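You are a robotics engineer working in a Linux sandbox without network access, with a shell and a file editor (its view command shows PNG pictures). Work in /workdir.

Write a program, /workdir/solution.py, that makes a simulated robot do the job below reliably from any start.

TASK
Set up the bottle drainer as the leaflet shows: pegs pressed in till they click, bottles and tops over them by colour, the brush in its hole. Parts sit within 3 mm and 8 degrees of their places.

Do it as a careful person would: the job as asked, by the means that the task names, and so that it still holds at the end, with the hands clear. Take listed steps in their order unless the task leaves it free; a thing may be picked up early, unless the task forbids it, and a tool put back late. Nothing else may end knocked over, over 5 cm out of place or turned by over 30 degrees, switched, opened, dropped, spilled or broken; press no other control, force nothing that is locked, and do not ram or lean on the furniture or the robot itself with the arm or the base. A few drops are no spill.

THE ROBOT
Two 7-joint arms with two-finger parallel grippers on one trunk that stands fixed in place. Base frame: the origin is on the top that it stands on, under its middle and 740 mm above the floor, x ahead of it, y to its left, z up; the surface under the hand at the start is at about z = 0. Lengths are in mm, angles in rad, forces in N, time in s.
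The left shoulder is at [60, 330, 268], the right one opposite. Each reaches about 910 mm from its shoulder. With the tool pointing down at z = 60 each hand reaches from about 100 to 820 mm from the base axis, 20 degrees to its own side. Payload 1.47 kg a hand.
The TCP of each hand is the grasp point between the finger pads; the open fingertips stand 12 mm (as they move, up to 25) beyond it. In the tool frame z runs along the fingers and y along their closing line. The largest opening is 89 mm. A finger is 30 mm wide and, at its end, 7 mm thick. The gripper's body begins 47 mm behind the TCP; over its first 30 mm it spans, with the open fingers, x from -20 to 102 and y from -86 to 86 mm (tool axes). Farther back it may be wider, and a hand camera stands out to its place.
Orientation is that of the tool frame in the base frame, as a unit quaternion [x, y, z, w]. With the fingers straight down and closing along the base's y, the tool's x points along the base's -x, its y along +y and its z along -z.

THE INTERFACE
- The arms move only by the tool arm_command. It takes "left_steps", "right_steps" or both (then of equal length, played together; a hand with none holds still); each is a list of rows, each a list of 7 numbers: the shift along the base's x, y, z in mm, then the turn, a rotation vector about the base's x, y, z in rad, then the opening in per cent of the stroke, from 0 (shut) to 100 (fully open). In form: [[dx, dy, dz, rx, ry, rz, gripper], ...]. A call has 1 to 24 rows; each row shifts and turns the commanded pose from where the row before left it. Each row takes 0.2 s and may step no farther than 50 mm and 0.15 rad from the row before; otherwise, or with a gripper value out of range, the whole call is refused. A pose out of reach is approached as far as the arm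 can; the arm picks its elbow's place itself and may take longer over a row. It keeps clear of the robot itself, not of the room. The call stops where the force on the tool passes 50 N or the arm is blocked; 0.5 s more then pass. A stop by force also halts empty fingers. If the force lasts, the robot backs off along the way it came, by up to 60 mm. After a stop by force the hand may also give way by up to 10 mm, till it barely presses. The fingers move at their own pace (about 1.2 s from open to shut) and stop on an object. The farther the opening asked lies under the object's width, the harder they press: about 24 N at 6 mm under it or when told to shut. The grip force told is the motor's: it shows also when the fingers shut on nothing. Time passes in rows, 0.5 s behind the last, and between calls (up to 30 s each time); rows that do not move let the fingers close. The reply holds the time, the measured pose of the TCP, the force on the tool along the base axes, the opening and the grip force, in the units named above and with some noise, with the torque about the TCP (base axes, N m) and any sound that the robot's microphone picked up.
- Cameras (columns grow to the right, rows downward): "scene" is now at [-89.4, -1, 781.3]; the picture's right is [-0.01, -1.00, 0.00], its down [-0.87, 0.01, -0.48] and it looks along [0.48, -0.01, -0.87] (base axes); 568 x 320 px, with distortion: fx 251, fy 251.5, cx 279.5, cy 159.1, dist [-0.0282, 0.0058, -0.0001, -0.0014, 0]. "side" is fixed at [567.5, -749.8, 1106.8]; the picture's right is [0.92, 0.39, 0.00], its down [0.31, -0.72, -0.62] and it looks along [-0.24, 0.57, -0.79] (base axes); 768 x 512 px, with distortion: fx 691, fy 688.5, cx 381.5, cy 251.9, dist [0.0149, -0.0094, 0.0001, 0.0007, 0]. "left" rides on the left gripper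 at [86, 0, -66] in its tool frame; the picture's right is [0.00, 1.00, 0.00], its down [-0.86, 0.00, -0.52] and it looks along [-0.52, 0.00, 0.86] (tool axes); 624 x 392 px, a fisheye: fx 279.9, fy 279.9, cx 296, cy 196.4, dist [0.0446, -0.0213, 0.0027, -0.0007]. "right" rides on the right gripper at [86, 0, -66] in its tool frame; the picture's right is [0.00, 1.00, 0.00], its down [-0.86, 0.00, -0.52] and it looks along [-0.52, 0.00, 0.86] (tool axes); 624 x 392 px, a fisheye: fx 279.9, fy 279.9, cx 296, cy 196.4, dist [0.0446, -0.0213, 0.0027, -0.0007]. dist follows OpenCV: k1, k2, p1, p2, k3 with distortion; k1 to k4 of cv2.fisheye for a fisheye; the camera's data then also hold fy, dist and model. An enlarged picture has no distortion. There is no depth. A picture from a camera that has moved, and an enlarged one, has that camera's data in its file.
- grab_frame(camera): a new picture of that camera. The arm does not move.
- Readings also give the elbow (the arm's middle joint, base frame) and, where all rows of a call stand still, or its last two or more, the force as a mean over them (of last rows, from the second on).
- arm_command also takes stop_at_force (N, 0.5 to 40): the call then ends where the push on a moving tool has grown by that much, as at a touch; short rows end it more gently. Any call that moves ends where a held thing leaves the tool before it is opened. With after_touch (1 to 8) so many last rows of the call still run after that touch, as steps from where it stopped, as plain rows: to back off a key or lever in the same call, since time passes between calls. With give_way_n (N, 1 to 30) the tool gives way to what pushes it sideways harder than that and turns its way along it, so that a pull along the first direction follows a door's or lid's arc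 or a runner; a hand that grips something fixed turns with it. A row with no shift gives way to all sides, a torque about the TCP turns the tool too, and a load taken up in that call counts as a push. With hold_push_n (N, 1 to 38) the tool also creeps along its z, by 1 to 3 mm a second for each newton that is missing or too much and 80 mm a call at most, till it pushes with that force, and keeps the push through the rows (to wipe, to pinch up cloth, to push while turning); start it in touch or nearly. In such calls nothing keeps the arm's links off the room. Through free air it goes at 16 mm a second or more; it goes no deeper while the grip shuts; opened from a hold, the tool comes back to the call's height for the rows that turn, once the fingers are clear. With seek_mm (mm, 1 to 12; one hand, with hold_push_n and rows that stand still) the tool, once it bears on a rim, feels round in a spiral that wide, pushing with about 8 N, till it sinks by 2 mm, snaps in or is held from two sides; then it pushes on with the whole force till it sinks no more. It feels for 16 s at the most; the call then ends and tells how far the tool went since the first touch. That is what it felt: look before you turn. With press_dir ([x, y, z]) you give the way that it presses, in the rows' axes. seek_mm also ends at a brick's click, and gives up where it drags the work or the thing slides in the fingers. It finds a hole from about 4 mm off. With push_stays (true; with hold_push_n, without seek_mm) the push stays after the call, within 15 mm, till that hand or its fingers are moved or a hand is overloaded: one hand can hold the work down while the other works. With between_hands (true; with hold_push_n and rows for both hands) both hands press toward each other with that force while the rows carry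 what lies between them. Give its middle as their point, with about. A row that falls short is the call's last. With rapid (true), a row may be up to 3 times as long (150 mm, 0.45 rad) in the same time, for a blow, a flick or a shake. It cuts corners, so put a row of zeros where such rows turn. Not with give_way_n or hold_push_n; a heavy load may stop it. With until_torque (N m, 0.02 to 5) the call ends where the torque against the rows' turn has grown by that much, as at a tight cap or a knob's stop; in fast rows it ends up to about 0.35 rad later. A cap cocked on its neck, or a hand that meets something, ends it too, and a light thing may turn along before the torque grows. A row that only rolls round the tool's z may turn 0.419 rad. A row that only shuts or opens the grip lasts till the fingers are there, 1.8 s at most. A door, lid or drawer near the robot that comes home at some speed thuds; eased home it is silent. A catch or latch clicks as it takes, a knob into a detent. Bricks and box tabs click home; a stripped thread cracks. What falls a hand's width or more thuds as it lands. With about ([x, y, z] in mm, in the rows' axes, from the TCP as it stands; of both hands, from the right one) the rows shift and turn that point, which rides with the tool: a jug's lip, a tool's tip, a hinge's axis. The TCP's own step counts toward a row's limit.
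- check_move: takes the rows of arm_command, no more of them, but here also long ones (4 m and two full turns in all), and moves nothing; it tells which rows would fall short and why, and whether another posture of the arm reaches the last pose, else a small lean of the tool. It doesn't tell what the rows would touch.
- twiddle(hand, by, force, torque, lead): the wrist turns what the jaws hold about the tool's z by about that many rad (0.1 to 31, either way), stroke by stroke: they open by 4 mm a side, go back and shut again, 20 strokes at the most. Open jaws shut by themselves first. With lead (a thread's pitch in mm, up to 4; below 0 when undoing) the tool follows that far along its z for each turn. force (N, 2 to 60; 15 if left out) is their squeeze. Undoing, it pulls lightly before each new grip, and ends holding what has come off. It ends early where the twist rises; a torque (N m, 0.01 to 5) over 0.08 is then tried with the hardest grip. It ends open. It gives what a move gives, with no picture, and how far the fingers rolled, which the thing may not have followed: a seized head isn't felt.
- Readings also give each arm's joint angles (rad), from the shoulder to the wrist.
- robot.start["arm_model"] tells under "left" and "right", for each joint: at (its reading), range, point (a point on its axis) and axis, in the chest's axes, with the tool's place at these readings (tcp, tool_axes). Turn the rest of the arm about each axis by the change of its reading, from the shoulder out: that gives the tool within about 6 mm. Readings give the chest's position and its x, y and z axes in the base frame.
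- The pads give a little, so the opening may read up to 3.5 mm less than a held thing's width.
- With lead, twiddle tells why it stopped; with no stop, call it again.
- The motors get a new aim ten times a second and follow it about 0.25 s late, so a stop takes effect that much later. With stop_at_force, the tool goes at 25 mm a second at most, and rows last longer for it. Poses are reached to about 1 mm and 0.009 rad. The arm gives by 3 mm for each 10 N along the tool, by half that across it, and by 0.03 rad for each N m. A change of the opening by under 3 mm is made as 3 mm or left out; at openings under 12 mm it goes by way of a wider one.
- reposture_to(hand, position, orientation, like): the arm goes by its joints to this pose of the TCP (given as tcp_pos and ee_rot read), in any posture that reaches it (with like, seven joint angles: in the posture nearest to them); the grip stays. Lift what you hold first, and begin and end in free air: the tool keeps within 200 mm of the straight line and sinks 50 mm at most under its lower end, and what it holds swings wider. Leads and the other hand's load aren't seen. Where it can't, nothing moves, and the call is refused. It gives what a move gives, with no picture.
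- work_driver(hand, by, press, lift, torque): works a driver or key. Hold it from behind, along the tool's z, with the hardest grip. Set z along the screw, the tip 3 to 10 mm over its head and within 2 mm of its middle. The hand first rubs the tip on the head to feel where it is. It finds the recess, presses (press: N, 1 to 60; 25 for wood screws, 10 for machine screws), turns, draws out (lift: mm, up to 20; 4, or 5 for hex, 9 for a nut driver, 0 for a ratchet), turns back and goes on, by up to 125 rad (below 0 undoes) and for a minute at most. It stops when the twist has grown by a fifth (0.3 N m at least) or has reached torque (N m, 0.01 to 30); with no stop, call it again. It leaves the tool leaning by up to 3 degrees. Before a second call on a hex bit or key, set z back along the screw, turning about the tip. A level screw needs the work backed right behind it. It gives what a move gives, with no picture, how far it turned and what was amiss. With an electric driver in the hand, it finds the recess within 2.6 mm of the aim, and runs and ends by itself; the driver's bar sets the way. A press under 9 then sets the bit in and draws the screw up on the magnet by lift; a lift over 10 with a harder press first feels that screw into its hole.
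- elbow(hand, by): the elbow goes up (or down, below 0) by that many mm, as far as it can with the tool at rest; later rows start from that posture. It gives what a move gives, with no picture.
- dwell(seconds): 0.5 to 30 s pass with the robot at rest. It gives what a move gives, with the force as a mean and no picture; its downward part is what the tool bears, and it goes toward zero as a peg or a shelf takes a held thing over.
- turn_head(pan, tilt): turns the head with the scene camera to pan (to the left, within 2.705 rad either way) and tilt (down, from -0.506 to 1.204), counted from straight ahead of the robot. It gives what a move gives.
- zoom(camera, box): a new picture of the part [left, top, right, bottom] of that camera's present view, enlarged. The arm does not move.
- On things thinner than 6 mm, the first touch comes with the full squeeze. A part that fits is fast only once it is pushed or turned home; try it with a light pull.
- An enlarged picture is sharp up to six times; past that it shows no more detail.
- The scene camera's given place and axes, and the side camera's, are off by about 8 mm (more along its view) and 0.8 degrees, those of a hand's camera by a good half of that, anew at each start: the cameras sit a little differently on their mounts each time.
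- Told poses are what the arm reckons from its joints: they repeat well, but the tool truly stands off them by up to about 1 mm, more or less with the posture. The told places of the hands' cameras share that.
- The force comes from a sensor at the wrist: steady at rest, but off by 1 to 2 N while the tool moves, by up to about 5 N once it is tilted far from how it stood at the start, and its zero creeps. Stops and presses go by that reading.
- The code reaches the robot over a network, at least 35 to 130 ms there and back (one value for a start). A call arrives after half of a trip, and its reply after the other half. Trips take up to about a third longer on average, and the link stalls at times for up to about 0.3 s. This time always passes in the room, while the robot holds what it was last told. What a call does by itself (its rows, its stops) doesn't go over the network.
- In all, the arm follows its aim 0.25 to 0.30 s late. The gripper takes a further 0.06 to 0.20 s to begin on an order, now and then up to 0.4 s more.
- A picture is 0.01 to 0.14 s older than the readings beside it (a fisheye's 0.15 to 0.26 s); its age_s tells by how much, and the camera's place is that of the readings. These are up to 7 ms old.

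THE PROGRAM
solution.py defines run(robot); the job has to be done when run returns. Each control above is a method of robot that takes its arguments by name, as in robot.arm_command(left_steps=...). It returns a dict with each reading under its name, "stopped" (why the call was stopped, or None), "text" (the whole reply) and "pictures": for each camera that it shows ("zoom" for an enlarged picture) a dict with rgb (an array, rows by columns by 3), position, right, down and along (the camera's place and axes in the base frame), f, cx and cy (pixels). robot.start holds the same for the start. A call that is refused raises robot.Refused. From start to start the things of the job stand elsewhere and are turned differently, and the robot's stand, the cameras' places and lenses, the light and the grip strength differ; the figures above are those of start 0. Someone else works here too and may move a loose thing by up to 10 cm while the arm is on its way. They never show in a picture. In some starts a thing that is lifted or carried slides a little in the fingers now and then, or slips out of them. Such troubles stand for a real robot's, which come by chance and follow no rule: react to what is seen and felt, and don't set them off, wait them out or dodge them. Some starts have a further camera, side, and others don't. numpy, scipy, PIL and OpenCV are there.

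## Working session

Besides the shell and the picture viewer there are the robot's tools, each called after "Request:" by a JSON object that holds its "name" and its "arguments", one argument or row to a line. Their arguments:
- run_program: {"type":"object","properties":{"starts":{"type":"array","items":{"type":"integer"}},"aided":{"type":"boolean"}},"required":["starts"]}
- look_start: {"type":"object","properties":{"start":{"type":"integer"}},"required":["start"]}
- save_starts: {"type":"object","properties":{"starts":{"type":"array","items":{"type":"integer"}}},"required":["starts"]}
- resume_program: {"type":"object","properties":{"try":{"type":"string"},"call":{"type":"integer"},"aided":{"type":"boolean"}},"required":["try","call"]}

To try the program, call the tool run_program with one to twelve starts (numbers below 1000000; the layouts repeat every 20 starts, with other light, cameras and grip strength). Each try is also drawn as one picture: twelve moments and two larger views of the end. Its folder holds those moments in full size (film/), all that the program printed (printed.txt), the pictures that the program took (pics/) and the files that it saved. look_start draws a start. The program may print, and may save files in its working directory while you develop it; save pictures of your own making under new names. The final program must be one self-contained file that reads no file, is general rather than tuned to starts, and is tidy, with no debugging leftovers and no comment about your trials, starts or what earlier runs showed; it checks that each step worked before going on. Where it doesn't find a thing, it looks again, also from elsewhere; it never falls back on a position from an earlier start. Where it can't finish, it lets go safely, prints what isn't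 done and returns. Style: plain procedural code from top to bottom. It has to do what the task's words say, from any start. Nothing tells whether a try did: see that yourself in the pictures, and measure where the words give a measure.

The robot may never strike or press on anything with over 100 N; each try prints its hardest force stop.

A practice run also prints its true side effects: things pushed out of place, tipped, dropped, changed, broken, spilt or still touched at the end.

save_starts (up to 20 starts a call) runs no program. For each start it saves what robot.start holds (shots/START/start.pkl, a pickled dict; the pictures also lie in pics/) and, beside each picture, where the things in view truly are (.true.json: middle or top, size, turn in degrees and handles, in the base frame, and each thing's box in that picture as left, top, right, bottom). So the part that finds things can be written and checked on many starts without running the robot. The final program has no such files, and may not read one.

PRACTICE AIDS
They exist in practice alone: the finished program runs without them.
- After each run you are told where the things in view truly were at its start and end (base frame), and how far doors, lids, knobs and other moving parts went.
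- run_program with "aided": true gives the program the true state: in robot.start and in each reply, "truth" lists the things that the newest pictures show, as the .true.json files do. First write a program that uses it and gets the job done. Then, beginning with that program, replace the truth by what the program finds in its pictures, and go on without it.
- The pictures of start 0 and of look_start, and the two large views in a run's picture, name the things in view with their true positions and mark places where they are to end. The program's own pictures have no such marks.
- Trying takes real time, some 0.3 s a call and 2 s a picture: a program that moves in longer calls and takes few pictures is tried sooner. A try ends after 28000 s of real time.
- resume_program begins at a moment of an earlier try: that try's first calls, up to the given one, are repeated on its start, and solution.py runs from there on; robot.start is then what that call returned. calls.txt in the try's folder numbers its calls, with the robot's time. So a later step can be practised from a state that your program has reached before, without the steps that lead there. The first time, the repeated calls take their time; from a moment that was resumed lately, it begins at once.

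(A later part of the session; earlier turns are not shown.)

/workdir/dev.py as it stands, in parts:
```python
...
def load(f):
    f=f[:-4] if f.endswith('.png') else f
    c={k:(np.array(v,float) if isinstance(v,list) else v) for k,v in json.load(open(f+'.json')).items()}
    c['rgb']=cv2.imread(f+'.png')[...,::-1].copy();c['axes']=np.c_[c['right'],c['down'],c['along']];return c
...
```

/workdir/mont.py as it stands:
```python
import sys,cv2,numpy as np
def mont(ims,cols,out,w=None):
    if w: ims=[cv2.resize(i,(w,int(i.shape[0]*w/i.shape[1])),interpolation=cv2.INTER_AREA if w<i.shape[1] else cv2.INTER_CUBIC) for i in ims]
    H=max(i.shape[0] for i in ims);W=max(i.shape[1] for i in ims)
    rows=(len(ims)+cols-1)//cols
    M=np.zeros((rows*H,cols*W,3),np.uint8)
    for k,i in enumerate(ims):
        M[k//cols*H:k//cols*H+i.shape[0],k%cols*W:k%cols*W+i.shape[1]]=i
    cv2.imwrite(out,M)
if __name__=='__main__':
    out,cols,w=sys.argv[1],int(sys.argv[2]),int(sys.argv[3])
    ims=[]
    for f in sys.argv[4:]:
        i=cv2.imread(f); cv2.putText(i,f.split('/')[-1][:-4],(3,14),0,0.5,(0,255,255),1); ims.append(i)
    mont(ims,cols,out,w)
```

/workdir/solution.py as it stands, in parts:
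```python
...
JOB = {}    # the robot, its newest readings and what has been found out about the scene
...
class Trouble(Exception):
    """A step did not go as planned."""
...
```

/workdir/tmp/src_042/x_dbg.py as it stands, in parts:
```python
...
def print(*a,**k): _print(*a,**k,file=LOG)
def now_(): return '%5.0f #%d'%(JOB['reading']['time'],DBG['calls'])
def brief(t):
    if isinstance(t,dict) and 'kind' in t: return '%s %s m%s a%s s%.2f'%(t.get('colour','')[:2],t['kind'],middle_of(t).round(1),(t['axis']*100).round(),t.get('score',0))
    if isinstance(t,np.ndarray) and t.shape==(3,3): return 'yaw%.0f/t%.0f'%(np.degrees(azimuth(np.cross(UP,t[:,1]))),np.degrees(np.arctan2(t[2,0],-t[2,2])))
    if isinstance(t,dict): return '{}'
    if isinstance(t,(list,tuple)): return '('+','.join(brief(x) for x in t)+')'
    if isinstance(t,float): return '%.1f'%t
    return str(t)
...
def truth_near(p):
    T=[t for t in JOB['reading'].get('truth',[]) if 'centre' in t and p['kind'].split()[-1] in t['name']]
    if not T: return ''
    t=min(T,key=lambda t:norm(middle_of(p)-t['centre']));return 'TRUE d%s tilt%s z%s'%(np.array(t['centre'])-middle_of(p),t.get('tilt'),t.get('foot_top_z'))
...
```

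```bash
cd /workdir && cat src/c_motion.py | sed -n 60,171p; sed -n 100,170p src/f_plan.py; cat src/x_res.py src/x_exp.py
```

```text
    return ARMS[hand]["model"]["point"][0] + JOB["chest"]


def bearing(hand, point):
    """The direction in which a point lies from an arm's shoulder."""
    return azimuth(point - shoulder(hand))


def posture(hand, tcp, axes, swing=0.0):
    """Joint angles for a pose with the elbow up, and swung out of the arm's plane by about swing."""
    q = np.array([-SIDE[hand] * bearing(hand, tcp - 200 * axes[:, 2]) - swing, -0.3, swing, 2.2, 0, 1.2, 0])
    _, now, _, hinges = forward(hand, q)
    q[6] = np.arctan2(np.cross(now[:, 0], axes[:, 0]) @ hinges[6], now[:, 0] @ axes[:, 0])
    return inverse(hand, tcp, axes, q)


def order(tool, **arguments):
    """Use one of the robot's controls."""
    try:
        return getattr(JOB["robot"], tool)(**arguments)
    except JOB["robot"].Refused as refusal:
        raise Trouble(f"{tool} was refused: {refusal}") from None


def take_reply(hand, reply):
    """Keep a reply's readings and sounds, and notice when a held part has left the fingers."""
    JOB["reading"], held = reply, ARMS[hand]["held"]
    JOB["clicked"] |= "snap" in str(reply.get("heard"))
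    if held and opening(hand) < held["width"] - 5:
        ARMS[hand]["held"] = None
        JOB["hints"].insert(0, tool_pose(hand)[0])
        raise Trouble(f"the {held['kind']} slipped out of the fingers")


def command(hand, rows, **options):
    """Play rows on one arm; tell whether all were played."""
    for first in range(0, len(rows), 24):
        chunk = np.array(rows[first:first + 24], float)
        reply = order("arm_command", **{hand + "_steps": chunk.tolist()}, **options)
        ARMS[hand].update(grip=chunk[-1, 6], still=not (chunk[-2:, :6].any() or reply["stopped"]))
        take_reply(hand, reply)
        if reply["stopped"]:
            take_reply(hand, order("dwell", seconds=0.5))
            return False
    return True


def step_by(hand, shift, twist=np.zeros(3)):
    return command(hand, [[*shift, *twist, ARMS[hand]["grip"]]])


def rest_rows(hand, count):
    return [[0] * 6 + [ARMS[hand]["grip"]]] * count


def come_to_rest(hand):
    if not ARMS[hand]["still"]:
        command(hand, rest_rows(hand, 2))


def rows_through(hand, poses, step, spin=0.14):
    """Rows from where the tool is through a list of poses; a pose that is repeated makes a pause."""
    tcp, axes = tool_pose(hand)
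    rows = []
    for goal, goal_axes in poses:
        shift, twist = goal - tcp, turn_between(axes, goal_axes)
        count = int(np.ceil(max(norm(shift) / step, norm(twist) / spin, 1e-6)))
        rows += [[*(shift / count), *(twist / count), ARMS[hand]["grip"]]] * count
        tcp, axes = goal, goal_axes
    return rows


def move(hand, tcp, axes=None, step=25.0, **options):
    """Go straight to a pose; tell whether the tool got near it unhindered."""
    axes = tool_pose(hand)[1] if axes is None else axes
    return command(hand, rows_through(hand, [(tcp, axes)], step), **options) and norm(tool_pose(hand)[0] - tcp) < 15


def set_opening(hand, width):
    stroke = float(np.clip(100 * width / STROKE, 0, 100))
    if stroke != ARMS[hand]["grip"]:
        command(hand, [[0] * 6 + [stroke]])


def verdict(hand, poses):
    """What the robot says about reaching these poses one after the other."""
    rows = np.array(rows_through(hand, poses, np.inf, np.inf), float).tolist()
    return order("check_move", **{hand + "_steps": rows})["text"]


def in_reach(hand, poses):
    return "would fall short" not in verdict(hand, poses)


def reposture(hand, tcp, axes, q):
    ARMS[hand]["still"] = False
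    take_reply(hand, order("reposture_to", hand=hand, position=tcp.tolist(), like=q.tolist(),
                           orientation=Rotation.from_matrix(axes).as_quat().tolist()))


def wake(robot):
    start = robot.start
    JOB.clear()
    JOB.update(robot=robot, reading=start, chest=np.array(start["chest position"], float), loose=[], filled=[],
               hints=[], refuted=[], barred=[], wood={}, clicked=False, just_seen=False)
    for hand, arm in ARMS.items():
        arm.clear()
        arm.update(model={key: np.array(value, float) for key, value in start["arm_model"][hand].items()},
                   grip=100.0, still=True, zero=force(hand), fix=np.zeros(6), held=None, parked=False)
    JOB["lenses"] = {camera: prepared(camera, start["pictures"][camera]) for camera in HANDS + ("scene",)}




def any_posture(hand, tcp, axes, lift=0.0):
    """Joint angles, at lift above a pose, from which the arm gets down to it; or None."""
    if norm(tcp - 270 * axes[:, 2] - shoulder(hand)) > 720:
        return None
    for swing in (0, 0.7, -0.7, 1.4, -1.4):
        q = posture(hand, tcp, axes, swing)
        q = None if q is None else inverse(hand, tcp + lift * UP, axes, q)
        if q is not None and np.all(forward(hand, q)[2][3, 1:] > [corner()[1] + 50, 300]):
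            return q
    return None


def swing_to(hand, q):
    """The poses that the tool passes as the joints go evenly to q."""
    return [forward(hand, joints(hand) + share * (q - joints(hand)))[:2] for share in SHARES]


def way_to(hand, tcp, axes, q):
    """Poses from the present one to a goal: straight if it is near, else as the joints would swing."""
    start, start_axes = tool_pose(hand)
    near = norm((tcp - start)[:2]) < 220 and abs(q - joints(hand))[[4, 6]].max() < 1.5
    swung = [(start, start_axes)] * len(SHARES) if near else swing_to(hand, q)
    ends = [(start - swung[0][0], turn_between(swung[0][1], start_axes)),
            (tcp - swung[-1][0], turn_between(swung[-1][1], axes))]
    return [(place + (1 - share) * ends[0][0] + share * ends[1][0],
             turn((1 - share) * ends[0][1] + share * ends[1][1]) @ spin) for share, (place, spin) in zip(SHARES, swung)]


def travel(hand, tcp, axes, q, below=None):
    """Go up, across and down to a pose, in a posture from which the place below it can be reached."""
    park(other(hand))
    start, points, heights = tool_pose(hand)[0], load_points(hand), height_map(25, fixtures=False)
    way = [(off_walls(points, place, spin), spin) for place, spin in way_to(hand, tcp, axes, q)]
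    if not ARMS[hand]["held"] and norm((tcp - start)[:2]) > 100:
        heights = np.maximum(heights, length("brush") + TRAY_FLOOR)
    level = max(start[2], tcp[2], *(place[2] + depth_in(heights, points, place, spin) + 20 for place, spin in way))
    way = [(np.array([*place[:2], level]), spin) for place, spin in way]
    poses, onward = way[:1] + way + way[-1:] + [(tcp, axes)], [] if below is None else [(below, axes)]
    if level < 460 and in_reach(hand, poses + onward):
        ARMS[hand]["parked"] = False
        rows = rows_through(hand, poses, 30 if ARMS[hand]["held"] else 45) + rest_rows(hand, 2)
        if not command(hand, rows) or norm(tool_pose(hand)[0] - tcp) > 20:
            raise Trouble(f"the {hand} arm was stopped on its way")
        return
    if "no clear posture" in verdict(hand, [(tcp, axes)] + onward):
        raise Trouble(f"the {hand} arm does not reach there")
    high = np.array([*tcp[:2], max(tcp[2], 230 + norm(points[points[:, 2] > 0]).max())])
    move(hand, np.array([*start[:2], max(high[2], start[2])]))
    raised = inverse(hand, high, axes, q)
    q = q if raised is None else raised
    if any(norm(off_walls(points, *pose) - pose[0]) > 10 for pose in swing_to(hand, q)):
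        raise Trouble(f"the {hand} arm has no room to swing round")
    ARMS[hand]["parked"] = False
    reposture(hand, high, axes, q)
    if not (in_reach(hand, [(tcp, axes)] + onward) and move(hand, tcp, axes)):
        raise Trouble(f"the {hand} arm cannot get down there")


def forearm_clear(hand, drop):
    """Whether the elbow stays well up, and the forearm clear of all things, if the tool goes down by drop."""
    elbow, wrist = forward(hand, joints(hand))[2][3:5]
    line = np.linspace(elbow - (drop / 2 + 50) * UP, wrist - (drop + 50) * UP, 30)
    return line[0, 2] > 220 and np.all(map_at(height_map(60, fixtures=False), line) < line[:, 2])


def raise_elbow(hand, below):
    """Raise the elbow if the arm would otherwise come too low as the tool goes down to a place."""
    tcp, axes = tool_pose(hand)
    if not forearm_clear(hand, tcp[2] - below[2]):


def resume(robot,s,run=None,n=None):
    S=pickle.load(open(f'/workdir/shots/{s%20}/start.pkl','rb'))
    class R0: start=dict(S,**{k:v for k,v in robot.start.items() if k not in('pictures',)})
    wake(R0);JOB['robot']=robot
    for h in HANDS: ARMS[h]['grip']=min(100,opening(h)/STROKE*100)
    if run:
        q,st=pickle.load(open(f'/workdir/runs/{run}/p{n:03d}.pkl','rb'));JOB.update(st)
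        fx=[l for l in open(f'/workdir/runs/{run}/log.txt') if l.startswith('calib')][:2]
        for h,l in zip(('right','left'),fx):
            v=np.array(l[l.index('['):].replace('[',' ').replace(']',' ').split(),float);ARMS[h]['fix']=v*[1,1,1,.001,.001,.001]
        for h in HANDS: ARMS[h]['parked']=abs(abs(tool_pose(h)[0][1])-690)<5
def save(name,p): cv2.imwrite(name+'.png',p['rgb'][...,::-1])
import pickle
np.set_printoptions(precision=2,suppress=True,linewidth=200)
def things(name,T): return [t for t in T if t['name']==name]
def say(h,tag):
    r=JOB['reading'];p,R=tool_pose(h)
    extra={k:v for k,v in r.items() if not k.startswith(('left','right','chest','head','text','time','truth','pictures','stopped')) and v}
    print(tag,r['time'],p,R[:2,2].round(3)*1000,r[h+'_force'],r[h+'_width'],str(r['stopped'])[:25],extra or '')
def hole_centre(c,p):
    G=level_grid(p,16,.2,27);im=sample(c,c['rgb'][...,0].astype(np.float32),G)
    n,l,st,ce=cv2.connectedComponentsWithStats((im<.62*np.median(im)).astype(np.uint8))
    if n<2:return None
    i=1+np.argmin(np.linalg.norm(ce[1:]-80,axis=1));d=2*np.sqrt(st[i,4]/np.pi)*.2
    if not 9<d<17 or max(st[i,2:4])*.2>d+1.2:return None
    return np.r_[p[:2]+ce[i]*.2-16,27]
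def calib(h):
    c=on_base([0,0]);az=bearing(h,c)+np.pi;obs=[]
    R=tool_axes(az-1.8);reposture(h,c+[0,0,270],R,posture(h,c+[0,0,270],R))
    for dy,hh,u in[(-1.8,270,70),(-.6,170,-50),(.6,170,50),(1.8,270,-70)]:
        move(h,on_base([u,0])+[0,0,hh],tool_axes(az+dy));pic=photo(h,on_base(HOLES),12)
        for i,p in enumerate(on_base(HOLES)):
            o=hole_centre(pic,p)
            if o is not None: obs.append((pic,i,project(pic,o)))
    res=lambda x:np.concatenate([(at_height(mounted(pic,x),uv,27)-on_base(HOLES[i],x[6:]))[:2] for pic,i,uv in obs])
    s=least_squares(res,np.r_[np.zeros(6),JOB['base']],x_scale=[1,1,1,.003,.003,.003,1,1,.003])
    print(h,len(obs),res(s.x).std().round(2));ARMS[h]['fix']=s.x[:6];JOB['base']=s.x[6:]
def parkit(h):
    s=SIDE[h];p=np.array([-20,s*690,340.]);R=tool_axes(s*1.8+np.pi);q=posture(h,p,R,.9);reposture(h,p,R,q);print(q,joints(h),JOB['reading'][h+'_elbow'])
def resume(robot,s):
    S=pickle.load(open(f'/workdir/shots/{s%20}/start.pkl','rb'))
    class R0: start=dict(S,**{k:v for k,v in robot.start.items() if k not in('pictures',)})
    wake(R0);JOB['robot']=robot
def extra(r): return [l for l in r['text'].split('\n') if not l.startswith(('left','right','chest','head','time'))]
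```

```bash
cd /workdir && for r in runs/032_start109 runs/037_start129; do echo "=== $r"; awk '/fill \(3\)/{f=1} /fill \(5\)/{exit} f' $r/log.txt | grep -E "PLAN|shut|grip |push_|^short|fill|lower|descend| ! " | cut -c1-300; done
```

```text
=== runs/032_start109
  358 #264 fill (3) -> True
  358 #264 PLAN pe short peg m[237.7 354.5  10.9] a[71. 70. -0.] s0.82 left cost 1.4 w23 pick ([254.4 371.1  31.3],yaw-135/t56) place ([260.7  27.7  56.8],yaw-15/t-34) 
  382 #276 descend (left,[255.7 370.   31.3],yaw-135/t56) -> True
  383 #277 grip (left,pe short peg m[238.9 353.5  10.9] a[71. 70. -0.] s0.91,[255.7 370.   31.3],yaw-135/t56, short peg m[-3.8 -0.  30.9] a[-56.   0. -83.] s0.00) -> None
  405 #292 descend (left,[259.8  29.   74.3],yaw-15/t-34,[ 6.9  0.2 47.3]) -> True
  419 #311   ! snap None [259.9  28.6  57. ] [-0.5 -0.1  9.1]
  422 #313 lower (left,pe short peg m[240.  34.  33.] a[  0.   0. 100.] s0.00,True) -> 0.7
  427 #317 fill (4) -> True
  427 #317 PLAN pe short peg m[186.6 412.6  10.9] a[99. 14. -0.] s0.90 left cost 5.3 w49 pick ([186.3 414.2  32.8],yaw-82/t40) place ([363.  291.7  32.8],yaw128/t40) station pe short peg m[362.  293.   10.9] a[-79. -61.   0.] s0.90
  456 #330 descend (left,[186.1 412.2  32.8],yaw-81/t40) -> True
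  459 #331 grip (left,pe short peg m[186.3 410.6  10.9] a[99. 15.  0.] s0.92,[186.1 412.2  32.8],yaw-81/t40, short peg m[-12.9   0.   17.8] a[   0. -100.    0.] s0.00) -> None
  483 #343 descend (left,[363.3 291.3  37.7],yaw128/t40,[-13.   20.   18.9]) -> True
  487 #349   ! None stopped in row 6 (left hand): the force on the tool changed by as much as was asked; the c [363.6 291.2  33.4] [-0.2 -0.4 -1.9]
  489 #350 lower (left,pe short peg m[362.  293.   10.9] a[-79. -61.   0.] s0.90) -> -0.3
  495 #354 PLAN pe short peg m[362.4 292.9  10.6] a[-79. -61.  -0.] s1.00 left cost 1.0 w23 pick ([348.5 282.1  31. ],yaw38/t56) place ([312.2  33.6  56.8],yaw-105/t-34) 
  516 #364 descend (left,[348.2 281.4  31.4],yaw38/t56) -> True
  517 #365 grip (left,pe short peg m[362.1 292.2  10.9] a[-79. -62.  -0.] s0.91,[348.2 281.4  31.4],yaw38/t56, short peg m[-7.1 -0.  25.9] a[-56.   0. -83.] s0.00) -> None
  536 #376 descend (left,[312.1  33.4  68.6],yaw-105/t-34,[ 3.7  0.3 42.7]) -> True
  549 #392 lower (left,pe short peg m[317.1  53.4  33. ] a[  0.   0. 100.] s0.00,True) -> 6.6
  571 #408 descend (left,[317.   53.8  91.4],yaw-45/t0) -> True
  582 #422   ! snap None [318.2  52.8  77.5] [ 0.2  0.3 14.5]
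=== runs/037_start129
  370 #266 fill (3) -> True
  370 #266 PLAN pe short peg m[236.9 354.3  11. ] a[71. 70. -0.] s0.82 left cost 1.4 w19 pick ([251.5 368.7  31.3],yaw-135/t56) place ([261.6  26.2  56.8],yaw-15/t-34) 
  395 #279 descend (left,[253.2 367.5  31.3],yaw-135/t56) -> True
  396 #280 grip (left,pe short peg m[238.6 353.1  10.9] a[71. 70. -0.] s0.90,[253.2 367.5  31.3],yaw-135/t56, short peg m[-5.5 -0.  28.4] a[-56.   0. -83.] s0.00) -> None
  419 #296 descend (left,[235.   13.3  71.1],yaw-105/t-34,[ 5.1  0.3 44.9]) -> True
  435 #316 lower (left,pe short peg m[240.1  33.5  33. ] a[  0.   0. 100.] s0.00,True) -> 4.3
  464 #334 descend (right,[240.9  33.6  91.4],yaw105/t0) -> True
  474 #348   ! snap None [241.5  36.2  77.2] [-0.7 -1.5 13.9]
  479 #352 fill (4) -> True
  479 #352 PLAN pe short peg m[185.5 412.5  11. ] a[99. 14. -0.] s0.88 left cost 6.5 w49 pick ([185.4 414.1  32.9],yaw-82/t40) place ([362.7 291.4  32.8],yaw128/t40) station pe short peg m[361.7 292.7  10.9] a[-79. -61.   0.] s0.88
  515 #371 descend (left,[185.9 411.8  32.9],yaw-81/t40) -> True
  516 #372 grip (left,pe short peg m[186.1 410.1  11. ] a[99. 15. -0.] s0.91,[185.9 411.8  32.9],yaw-81/t40, short peg m[-12.9   0.   17.8] a[   0. -100.    0.] s0.00) -> None
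  542 #387 descend (left,[362.7 291.4  36.8],yaw128/t40,[-12.8  20.   17.8]) -> True
  546 #393   ! None stopped in row 6 (left hand): the force on the tool changed by as much as was asked; the c [362.9 291.7  32.5] [-0.6  0.1  0.5]
  549 #394 lower (left,pe short peg m[361.7 292.7  10.9] a[-79. -61.   0.] s0.88) -> -0.3
  555 #398 PLAN pe short peg m[362.2 293.2  10.7] a[-79. -61.  -0.] s1.00 left cost 1.0 w23 pick ([348.3 282.4  31. ],yaw38/t56) place ([313.3  33.1  56.8],yaw-105/t-34) 
  579 #413 descend (left,[347.4 281.9  31.3],yaw38/t56) -> True
  580 #414 grip (left,pe short peg m[361.4 292.6  10.9] a[-79. -61.   0.] s0.90,[347.4 281.9  31.3],yaw38/t56, short peg m[-7.1 -0.  25.9] a[-56.   0. -83.] s0.00) -> None
  600 #425 descend (left,[312.5  32.5  68.9],yaw-105/t-34,[ 4.   0.2 42.9]) -> True
  610 #438 lower (left,pe short peg m[317.5  52.3  33. ] a[  0.   0. 100.] s0.00,True) -> 6.5
  630 #451 descend (left,[317.4  52.9  91.4],yaw-45/t0) -> True
  642 #467   ! snap None [317.8  52.4  76.8] [-1.1  2.2 19.2]
```

```bash
cd /workdir && grep -hE "shut [0-9]|grip \(.*short peg" runs/03[2-9]*/log.txt runs/029*/log.txt runs/027*/log.txt 2>/dev/null | grep -E "grip \(" | grep -E "a\[ *-?[0-9]+\. +-?[0-9]+\. +-?[0-9]\.\] s" | sed -E 's/^ *[0-9]+ #[0-9]+ grip //' | cut -c1-230 | awk '{print}' | grep -E "RAISED" | head -60; echo; grep -hE "grip \(.*short peg" runs/03[2-9]*/log.txt runs/029*/log.txt runs/027*/log.txt | grep -E "a\[ *-?[0-9]+\. +-?[0-9]+\. +-?[0-9]\.\] s" | wc -l
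```

```text
(left,pe short peg m[304.3 268.7  11. ] a[-55.  84.   0.] s0.94,[305.1 267.5  33.7],yaw123/t-20, short peg m[ 9.2  0.  20.8] a[ 94.  -0. -34.] s0.00) RAISED the fingers did not shut on the short peg
(left,pe short peg m[221.3 428.5  11. ] a[-52.  86.  -0.] s0.90,[221.8 427.6  33.7],yaw121/t-21, short peg m[ 9.2  0.  20.8] a[ 94.  -0. -34.] s0.00) RAISED the fingers did not shut on the short peg
(left,pe short peg m[319.  256.7  10.8] a[ 77. -64.   1.] s0.77,[310.1 264.   36.5],yaw140/t40, short peg m[-25.2   0.   12.5] a[-76.   0. -64.] s0.00) RAISED the fingers did not shut on the short peg
(left,pe short peg m[322.1 265.7  11.1] a[ 61. -79.   4.] s0.87,[317.7 271.4  36.3],yaw128/t16, short peg m[-13.9   0.   22.2] a[-94.   0. -34.] s0.00) RAISED the fingers did not shut on the short peg
(left,pe short peg m[351.9 274.9  11. ] a[ 50. -87.   0.] s0.89,[359.8 261.2  33.7],yaw120/t40, short peg m[-2.7 -0.  27.6] a[-76.   0. -64.] s0.00) RAISED the fingers did not shut on the short peg
(left,pe short peg m[324.9  91.7  34. ] a[-30.  95.   1.] s0.72,[319.2 109.5  53.4],yaw108/t1, short peg m[-19.    0.   19.1] a[100.   0.   0.] s0.00) RAISED the fingers met something on their way to the short peg
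(left,pe short peg m[402.5 329.   11.1] a[100.  -0.  -1.] s0.89,[413.8 329.   34. ],yaw-0/t-23, short peg m[-1.7  0.  25.6] a[ 92.  -0. -39.] s0.00) RAISED the fingers met something on their way to the short peg
(left,pe short peg m[403.1 329.2  11. ] a[100.  -1.   0.] s0.88,[416.4 329.1  34.2],yaw-0/t-30, short peg m[-0.2  0.  26.8] a[ 87.  -0. -50.] s0.00) RAISED the fingers met something on their way to the short peg
(left,pe short peg m[403.2 330.   11. ] a[100.  -0.  -0.] s0.89,[414.6 329.9  34. ],yaw-0/t-23, short peg m[-1.7  0.  25.6] a[ 92.  -0. -39.] s0.00) RAISED the fingers met something on their way to the short peg
(left,pe short peg m[405.  330.3  11.1] a[100.  -0.  -1.] s0.88,[418.4 330.2  34.3],yaw-0/t-30, short peg m[-0.2  0.  26.8] a[ 87.  -0. -50.] s0.00) RAISED the fingers met something on their way to the short peg
(left,pe short peg m[404.9 331.3  10.9] a[99. 15. -0.] s0.89,[416.2 333.   33.9],yaw9/t-23, short peg m[-1.7  0.  25.6] a[ 92.  -0. -39.] s0.00) RAISED the fingers met something on their way to the short peg
(left,pe short peg m[405.8 332.   11. ] a[99. 15. -0.] s0.89,[419.  334.   34.3],yaw9/t-30, short peg m[-0.2  0.  26.8] a[ 87.  -0. -50.] s0.00) RAISED the fingers met something on their way to the short peg
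(left,pe short peg m[407.8 338.7  10.9] a[99. 16.  0.] s0.91,[419.  340.5  33.9],yaw9/t-23, short peg m[-1.7  0.  25.6] a[ 92.  -0. -39.] s0.00) RAISED the fingers met something on their way to the short peg
(left,pe short peg m[408.  338.7  11.1] a[99. 16.  0.] s0.89,[421.2 340.9  34.4],yaw9/t-29, short peg m[-0.2  0.  26.8] a[ 87.  -0. -50.] s0.00) RAISED the fingers met something on their way to the short peg
(left,pe short peg m[408.5 344.2  10.9] a[99. 11.  1.] s0.90,[419.8 345.4  33.8],yaw6/t-23, short peg m[-1.7  0.  25.6] a[ 92.  -0. -39.] s0.00) RAISED the fingers met something on their way to the short peg
(left,pe short peg m[408.5 344.1  10.8] a[99. 11.  0.] s0.89,[421.8 345.6  34.1],yaw7/t-29, short peg m[-0.2  0.  26.8] a[ 87.  -0. -50.] s0.00) RAISED the fingers met something on their way to the short peg
(left,pe short peg m[409.5 339.6  11. ] a[100.   7.   1.] s0.90,[420.7 340.4  34. ],yaw4/t-22, short peg m[-1.7  0.  25.6] a[ 92.  -0. -39.] s0.00) RAISED the fingers met something on their way to the short peg
(left,pe short peg m[411.9 340.7  10.9] a[100.   7.   0.] s0.89,[425.2 341.6  34.2],yaw4/t-29, short peg m[-0.2  0.  26.8] a[ 87.  -0. -50.] s0.00) RAISED the fingers met something on their way to the short peg
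(left,pe short peg m[412.  352.8  11. ] a[100.   0.   0.] s0.90,[423.4 352.9  34. ],yaw0/t-23, short peg m[-1.7  0.  25.6] a[ 92.  -0. -39.] s0.00) RAISED the fingers met something on their way to the short peg
(left,pe short peg m[413.  353.   10.9] a[100.   0.   0.] s0.89,[426.3 353.   34.2],yaw0/t-29, short peg m[-0.2  0.  26.8] a[ 87.  -0. -50.] s0.00) RAISED the fingers met something on their way to the short peg
(left,pe short peg m[313.5 256.5  11. ] a[87. 50.  0.] s0.91,[323.3 262.2  34.2],yaw30/t-23, short peg m[-1.7  0.  25.6] a[ 92.  -0. -39.] s0.00) RAISED the fingers did not shut on the short peg
(left,pe short peg m[353.3 287.7  11.1] a[-100.    0.    0.] s0.93,[341.9 287.8  34. ],yaw180/t-23, short peg m[-1.7  0.  25.6] a[ 92.  -0. -39.] s0.00) RAISED the fingers met something on their way to the short peg

162
```

```bash
cd /workdir && grep -l "def drag_out" -r runs/*/solution.py tmp 2>/dev/null | tail -5; f=$(grep -l "def drag_out" -r runs/*/solution.py | tail -1); awk '/^def drag_out/{f=1} f&&/^def /&&!/drag_out/{exit} f' $f; awk '/^def drag_plan/{f=1} f&&/^def /&&!/drag_plan/{exit} f' $f; grep -h "drag" runs/02[0-6]*/log.txt | cut -c1-220 | head -30
```

```text
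runs/023_start25/solution.py
runs/023_start33/solution.py
runs/024_start20/solution.py
runs/025_start20/solution.py
runs/026_start3/solution.py
def drag_out(part):
    """Roll and slide a lying part out of a tight spot under the shut fingertips; tell whether there is a way."""
    maps, across = height_maps(part), unit(np.cross(UP, part["axis"]))
    centres, radii = beads(part, 2)
    crest = centres[:, 2] + radii > (centres[:, 2] + radii).max() - 0.3
    top = centres[crest].mean(0) + radii[crest].max() * UP
    ways = [turn(lean * across) @ tool_axes(azimuth(side * across)) for lean in (0, 0.3, -0.3, 0.6, -0.6)
            for side in (-1, 1)]
    for shift in ways_out(part):
        roll = (shift @ across) * across
        poses = [(top - roll / 2 - axes @ [0, np.clip(-99 * axes[2, 1], -7, 7), fingertip(0)], axes) for axes in ways]
        plan = touch_plan([(tcp, axes) for tcp, axes in poses
                           if cramp(maps, gripper_points(0), tcp + shift + roll, axes) < np.inf], maps)
        if plan:
            break
    else:
        return False
    hand, tcp, axes, _, _ = plan
    seen = close_look(part, *plan)
    if seen:
        JOB["hints"].insert(0, middle_of(seen) + shift)
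        tcp = tcp + middle_of(seen) - middle_of(part)
        set_opening(hand, 0)
        if descend(hand, tcp + 4 * UP, axes) and feel_down(hand, tcp, axes, lambda short: 2) > -3:
            move(hand, tool_pose(hand)[0] + shift + roll, step=2.5, stop_at_force=6)
        ease(hand)
        rise(hand)
    return True


  539 #370 drag_out (pe short peg m[252.6 364.3  11. ] a[-94.  34.  -0.] s0.92) -> False
  548 #371 drag_out (pe short peg m[252.6 364.3  11. ] a[-94.  34.  -0.] s0.92) -> False
  556 #372 drag_out (pe short peg m[252.6 364.3  11. ] a[-94.  34.  -0.] s0.92) -> False
  565 #373 drag_out (pe short peg m[252.6 364.3  11. ] a[-94.  34.  -0.] s0.92) -> False
  574 #374 drag_out (pe short peg m[252.6 364.3  11. ] a[-94.  34.  -0.] s0.92) -> False
  582 #375 drag_out (pe short peg m[252.6 364.3  11. ] a[-94.  34.  -0.] s0.92) -> False
  590 #376 drag_out (pe short peg m[252.6 364.3  11. ] a[-94.  34.  -0.] s0.92) -> False
  598 #377 drag_out (pe short peg m[252.6 364.3  11. ] a[-94.  34.  -0.] s0.92) -> False
  606 #378 drag_out (pe short peg m[252.6 364.3  11. ] a[-94.  34.  -0.] s0.92) -> False
  614 #379 drag_out (pe short peg m[252.6 364.3  11. ] a[-94.  34.  -0.] s0.92) -> False
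  623 #380 drag_out (pe short peg m[252.6 364.3  11. ] a[-94.  34.  -0.] s0.92) -> False
  631 #381 drag_out (pe short peg m[252.6 364.3  11. ] a[-94.  34.  -0.] s0.92) -> False
  639 #382 drag_out (pe short peg m[252.6 364.3  11. ] a[-94.  34.  -0.] s0.92) -> False
  648 #383 drag_out (pe short peg m[252.6 364.3  11. ] a[-94.  34.  -0.] s0.92) -> False
  656 #384 drag_out (pe short peg m[252.6 364.3  11. ] a[-94.  34.  -0.] s0.92) -> False
  664 #385 drag_out (pe short peg m[252.6 364.3  11. ] a[-94.  34.  -0.] s0.92) -> False
  440 #309 drag_out (pe short peg m[256.6 355.9  11. ] a[-70.  71.  -0.] s0.90) -> False
  455 #310 drag_out (pe short peg m[256.6 355.9  11. ] a[-70.  71.  -0.] s0.90) -> False
  471 #311 drag_out (pe short peg m[256.6 355.9  11. ] a[-70.  71.  -0.] s0.90) -> False
  486 #312 drag_out (pe short peg m[256.6 355.9  11. ] a[-70.  71.  -0.] s0.90) -> False
  501 #313 drag_out (pe short peg m[256.6 355.9  11. ] a[-70.  71.  -0.] s0.90) -> False
  517 #314 drag_out (pe short peg m[256.6 355.9  11. ] a[-70.  71.  -0.] s0.90) -> False
  532 #315 drag_out (pe short peg m[256.6 355.9  11. ] a[-70.  71.  -0.] s0.90) -> False
  546 #316 drag_out (pe short peg m[256.6 355.9  11. ] a[-70.  71.  -0.] s0.90) -> False
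  561 #317 drag_out (pe short peg m[256.6 355.9  11. ] a[-70.  71.  -0.] s0.90) -> False
  575 #318 drag_out (pe short peg m[256.6 355.9  11. ] a[-70.  71.  -0.] s0.90) -> False
  590 #319 drag_out (pe short peg m[256.6 355.9  11. ] a[-70.  71.  -0.] s0.90) -> False
  604 #320 drag_out (pe short peg m[256.6 355.9  11. ] a[-70.  71.  -0.] s0.90) -> False
  619 #321 drag_out (pe short peg m[256.6 355.9  11. ] a[-70.  71.  -0.] s0.90) -> False
  634 #322 drag_out (pe short peg m[256.6 355.9  11. ] a[-70.  71.  -0.] s0.90) -> False
```

```bash
cd /workdir && cat > src/x_stop.py <<'EOF'
_fill=fill
def fill(slot):
    if slot>5: raise Trouble('enough')
    return _fill(slot)
_adv=advance;NT={'n':0}
def advance(slot,parts):
    print(now_(),'ADV',slot,[brief(p)+' '+truth_near(p) for p in parts],'tray',brief(JOB.get('tray')))
    try: return _adv(slot,parts)
    except Trouble as e:
        if 'no way' in str(e):
            NT['n']+=1
            if NT['n']>1: JOB['loose']=[];raise SystemExit
        raise
_run=run
def run(robot):
    try:_run(robot)
    except SystemExit: print('early end')
EOF
cp solution.py tmp/solution_042.py; ./build.sh src/x_dbg.py src/x_stop.py; python3 -c "import ast;ast.parse(open('solution.py').read())"
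```

```text
(no output)
```

Request:
{"name": "run_program", "arguments": {
  "starts": [149],
  "aided": true
}}

```text
start 149: the program ran to its end; ended at 705 s after 477 calls; force stops 0; side effects: none; picture: runs/043_start149/film.png
truly, at the start (base frame, mm): drainer base middle [262.0, 77.0, 14.0], turned 15.0 degrees; pink baby bottle middle [303.0, -286.0, 57.0], turned -87.0 degrees; pink bottle top middle [387.0, -194.0, 30.0], turned -87.0 degrees; green baby bottle middle [391.0, -282.0, 57.0], turned -87.0 degrees; green bottle top middle [116.0, -246.0, 26.0], turned 12.0 degrees; blue baby bottle middle [195.0, -315.0, 57.0], turned -111.0 degrees; blue bottle top middle [299.0, -198.0, 30.0], turned -87.0 degrees; teat brush middle [389.0, 352.0, 79.0], turned -82.0 degrees; long peg middle [297.0, 395.0, 54.0], turned -82.0 degrees; long peg middle [305.0, 340.0, 54.0], turned -82.0 degrees; long peg middle [312.0, 286.0, 54.0], turned -82.0 degrees; short peg middle [186.0, 412.0, 11.0], turned -171.0 degrees; short peg middle [237.0, 354.0, 11.0], turned -135.0 degrees; short peg middle [223.0, 274.0, 24.0], turned -82.0 degrees; drainer leaflet middle [560.0, 24.0, 133.0], turned -90.0 degrees; cream tray middle [301.0, -242.0, 6.0], turned -87.0 degrees
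truly, at the end (base frame, mm): drainer base middle [259.0, 80.0, 14.0], turned 14.0 degrees; pink baby bottle middle [303.0, -286.0, 57.0], turned -87.0 degrees; pink bottle top middle [387.0, -194.0, 30.0], turned -87.0 degrees; green baby bottle middle [391.0, -282.0, 57.0], turned -87.0 degrees; green bottle top middle [116.0, -246.0, 26.0], turned 12.0 degrees; blue baby bottle middle [195.0, -315.0, 57.0], turned -111.0 degrees; blue bottle top middle [299.0, -198.0, 30.0], turned -87.0 degrees; teat brush middle [389.0, 352.0, 79.0], turned -82.0 degrees; long peg middle [222.0, 108.0, 63.0], turned 175.0 degrees; long peg middle [299.0, 127.0, 63.0], turned -79.0 degrees; long peg middle [144.0, 88.0, 63.0], turned -83.0 degrees; short peg middle [318.0, 53.0, 33.0], turned -89.0 degrees; short peg middle [240.0, 34.0, 34.0], turned -1.0 degrees; short peg middle [163.0, 15.0, 33.0], turned -87.0 degrees; glass brush middle [300.0, -735.0, 99.0], turned -90.0 degrees; yellow tea towel middle [238.0, -537.0, 28.0], its own corners [[235.0, -580.0, 1.0], [206.0, -658.0, 1.0], [288.0, -542.0, 1.0], [284.0, -402.0, 1.0]], 19% lying open
```

```bash
cd /workdir; r=runs/043_start149; grep calib $r/log.txt; awk '/fill \(3\)/{f=1} f' $r/log.txt | grep -E "ADV|PLAN|shut|grip |push_|^short|fill|lower|descend| ! |close_look" | cut -c1-330
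```

```text
calib n 43 std 0.10 [-7.6 -0.2 11. ] [-7.3 -3.8  4.7]
calib n 42 std 0.16 [-7.5 -0.   7. ] [-4.1 -6.2 -1.1]
  416 #269 fill (3) -> True
  416 #269 ADV 4 ['pe short peg m[185.4 413.   11. ] a[99. 15. -0.] s0.89 TRUE d[ 0.6 -3.   0. ] tilt90 z[2.0, 20.0]', 'pe short peg m[236.6 354.9  10.9] a[71. 70. -0.] s0.83 TRUE d[ 1.4 -1.9  0.1] tilt90 z[2.0, 20.0]'] tray  tray m[294.4 339.6   0. ] a[ 14. -99.   0.] s1.00
  416 #269 PLAN pe short peg m[236.6 354.9  10.9] a[71. 70. -0.] s0.83 left cost 1.4 w19 pick ([251.3 369.4  31.3],yaw-135/t56) place ([260.1  28.2  56.8],yaw-15/t-34) 
  430 #276 close_look (pe short peg m[236.6 354.9  10.9] a[71. 70. -0.] s0.83,left,[251.3 369.4  31.3],yaw-135/t56,[251.3 369.4 151.5],[-0.9  0.   0.4  2.4  0.2  1.7 -3. ]) -> pe short peg m[238.7 353.8  11. ] a[71. 70. -0.] s0.90
  444 #285 descend (left,[253.3 368.2  31.4],yaw-136/t56) -> True
  445 #286 shut 13.5
  445 #286 grip (left,pe short peg m[238.7 353.8  11. ] a[71. 70. -0.] s0.90,[253.3 368.2  31.4],yaw-136/t56, short peg m[-5.5 -0.  28.4] a[-56.   0. -83.] s0.00) -> None
  465 #298 descend (left,[259.7  29.3  71.9],yaw-15/t-33,[ 5.3 -0.1 45.5]) -> True
  482 #319 lower (left,pe short peg m[239.8  34.8  33. ] a[  0.   0. 100.] s0.00,True) -> 3.1
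  503 #330 shut 0.0
  512 #336 descend (right,[239.6  34.3  91.4],yaw105/t0) -> True
  522 #349   ! snap None [240.7  35.5  78.2] [0.  0.1 9.2]
  526 #353 fill (4) -> True
  526 #353 ADV 5 ['pe short peg m[185.4 413.   11. ] a[99. 15. -0.] s0.89 TRUE d[ 0.6 -3.   0. ] tilt90 z[2.0, 20.0]'] tray  tray m[294.8 339.7   0. ] a[ 13. -99.   0.] s0.97
  526 #353 PLAN pe short peg m[185.4 413.   11. ] a[99. 15. -0.] s0.89 left cost 6.4 w49 pick ([185.1 414.6  32.9],yaw-81/t40) place ([362.6 291.9  32.8],yaw128/t40) station pe short peg m[361.7 293.2  10.9] a[-79. -61.   0.] s0.89
  548 #363 close_look (pe short peg m[185.4 413.   11. ] a[99. 15. -0.] s0.89,left,[185.1 414.6  32.9],yaw-81/t40,[185.1 414.6 152.1],[-1.  -0.6 -0.2  2.8  0.3  1.5 -2.7]) -> pe short peg m[185.9 411.1  10.9] a[99. 15.  0.] s0.92
  562 #372 descend (left,[185.7 412.7  32.8],yaw-82/t40) -> True
  564 #373 shut 40.0
  564 #373 grip (left,pe short peg m[185.9 411.1  10.9] a[99. 15.  0.] s0.92,[185.7 412.7  32.8],yaw-82/t40, short peg m[-12.9   0.   17.8] a[   0. -100.    0.] s0.00) -> None
  591 #388 descend (left,[362.6 292.4  37.2],yaw128/t40,[-13.4  19.7  17.9]) -> True
  594 #393   ! None stopped in row 6 (left hand): the force on the tool changed by as much as was asked; the c [362.8 292.7  32.2] [0.6 0.7 0. ]
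  597 #394 lower (left,pe short peg m[361.7 293.2  10.9] a[-79. -61.   0.] s0.89) -> -1.0
  602 #398 ADV 5 ['pe short peg m[361.9 293.4   9.9] a[-79. -61.   0.] s1.00 TRUE d[0.1 0.6 1.1] tilt90 z[2.0, 19.0]'] tray  tray m[294.3 339.6   0. ] a[ 13. -99.   0.] s0.98
  602 #398 PLAN pe short peg m[361.9 293.4   9.9] a[-79. -61.   0.] s1.00 left cost 1.0 w23 pick ([348.  282.7  31.1],yaw37/t56) place ([311.9  34.   56.8],yaw-105/t-34) 
  613 #404 close_look (pe short peg m[361.9 293.4   9.9] a[-79. -61.   0.] s1.00,left,[348.  282.7  31.1],yaw37/t56,[348.  282.7 151.5],[ 0.8 -0.6 -0.   3.  -1.3  1.1  2.3]) -> pe short peg m[360.6 294.2  10.9] a[-79. -61.   0.] s0.90
  627 #413 descend (left,[346.6 283.6  32.1],yaw37/t56) -> True
  628 #414 shut 13.5
  628 #414 grip (left,pe short peg m[360.6 294.2  10.9] a[-79. -61.   0.] s0.90,[346.6 283.6  32.1],yaw37/t56, short peg m[-7.1 -0.  25.9] a[-56.   0. -83.] s0.00) -> None
  652 #430 descend (left,[312.4  34.1  67.9],yaw-105/t-34,[ 3.4 -0.  42.1]) -> True
  661 #441 lower (left,pe short peg m[317.7  54.   33. ] a[  0.   0. 100.] s0.00,True) -> 7.0
  673 #449 shut 0.0
  683 #456 descend (left,[317.3  54.3  91.4],yaw-45/t0) -> True
  692 #469   ! snap None [318.3  53.4  77.2] [ 0.  -0.3 11.4]
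  697 #473 fill (5) -> True
```

```bash
cd /workdir && sed -n 362,378p runs/043_start149/calls.txt | awk '{printf "%s %s %s; ", $1,$2,$4}'; echo; sed -n 274,290p runs/043_start149/calls.txt | awk '{printf "%s %s %s; ", $1,$2,$4}'; echo; ./py - <<'EOF'
from dev import *
for n in (373,376,381,385,400,403,406,409,427,430,435,438,455,458,462,465,483,486):
    c=load(f'/workdir/runs/042_start149/pics/{n:03d}_zoom.png')
    print(n,c['position'].round(0),'right',c['right'].round(2),'along',c['along'].round(2),c['f'])
EOF
```

```text
362 548.2 arm_command; 363 548.4 zoom; 364 550.0 arm_command; 365 550.8 arm_command; 366 555.5 arm_command; 367 556.4 arm_command; 368 557.2 arm_command; 369 558.0 arm_command; 370 558.8 arm_command; 371 559.6 arm_command; 372 561.8 arm_command; 373 563.6 arm_command; 374 564.8 arm_command; 375 566.4 arm_command; 376 566.7 check_move; 377 572.1 arm_command; 378 577.1 arm_command; 
274 425.3 check_move; 275 429.5 arm_command; 276 429.7 zoom; 277 431.7 arm_command; 278 432.6 arm_command; 279 437.4 arm_command; 280 438.2 arm_command; 281 439.0 arm_command; 282 439.8 arm_command; 283 440.6 arm_command; 284 441.4 arm_command; 285 443.6 arm_command; 286 445.0 arm_command; 287 446.3 arm_command; 288 447.8 arm_command; 289 448.1 check_move; 290 453.6 arm_command; 
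373 [257. 401. 259.] right [-0.99 -0.15 -0.  ] along [ 0.02 -0.15 -0.99] 756.3
376 [189. 392. 259.] right [-0.99 -0.15 -0.  ] along [ 0.02 -0.16 -0.99] 757.1
381 [157. 476. 260.] right [-0.33  0.95  0.01] along [-0.13 -0.04 -0.99] 667.4
385 [181. 412. 260.] right [-0.33  0.94 -0.  ] along [-0.14 -0.05 -0.99] 732.9
400 [255. 585. 387.] right [ 0.93 -0.38 -0.  ] along [-0.2  -0.47 -0.86] 622.3
403 [373. 408. 386.] right [-0.02 -1.   -0.01] along [-0.52  0.02 -0.85] 621.4
406 [318. 374. 192.] right [ 0.24 -0.97  0.  ] along [-0.72 -0.18 -0.67] 574.2
409 [303. 440. 192.] right [ 0.24 -0.97 -0.  ] along [-0.72 -0.17 -0.67] 636.2
427 [257. 585. 387.] right [ 0.92 -0.38 -0.01] along [-0.2  -0.48 -0.85] 625.1
430 [370. 410. 387.] right [-0.01 -1.   -0.01] along [-0.51  0.01 -0.86] 621.2
435 [273. 466. 280.] right [0.87 0.49 0.  ] along [-0.08  0.14 -0.99] 678.5
438 [213. 431. 280.] right [0.86 0.5  0.  ] along [-0.08  0.14 -0.99] 735.6
455 [226. 568. 386.] right [ 0.93 -0.37  0.  ] along [-0.19 -0.48 -0.86] 619.2
458 [343. 393. 387.] right [-0. -1. -0.] along [-0.52  0.   -0.85] 620.6
462 [303. 368. 193.] right [ 0.23 -0.97  0.  ] along [-0.72 -0.17 -0.67] 559.0
465 [288. 436. 192.] right [ 0.23 -0.97 -0.  ] along [-0.72 -0.17 -0.67] 637.0
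483 [247. 584. 386.] right [ 0.93 -0.37  0.  ] along [-0.19 -0.48 -0.86] 622.0
486 [364. 408. 387.] right [-0. -1. -0.] along [-0.52  0.   -0.86] 620.0
```

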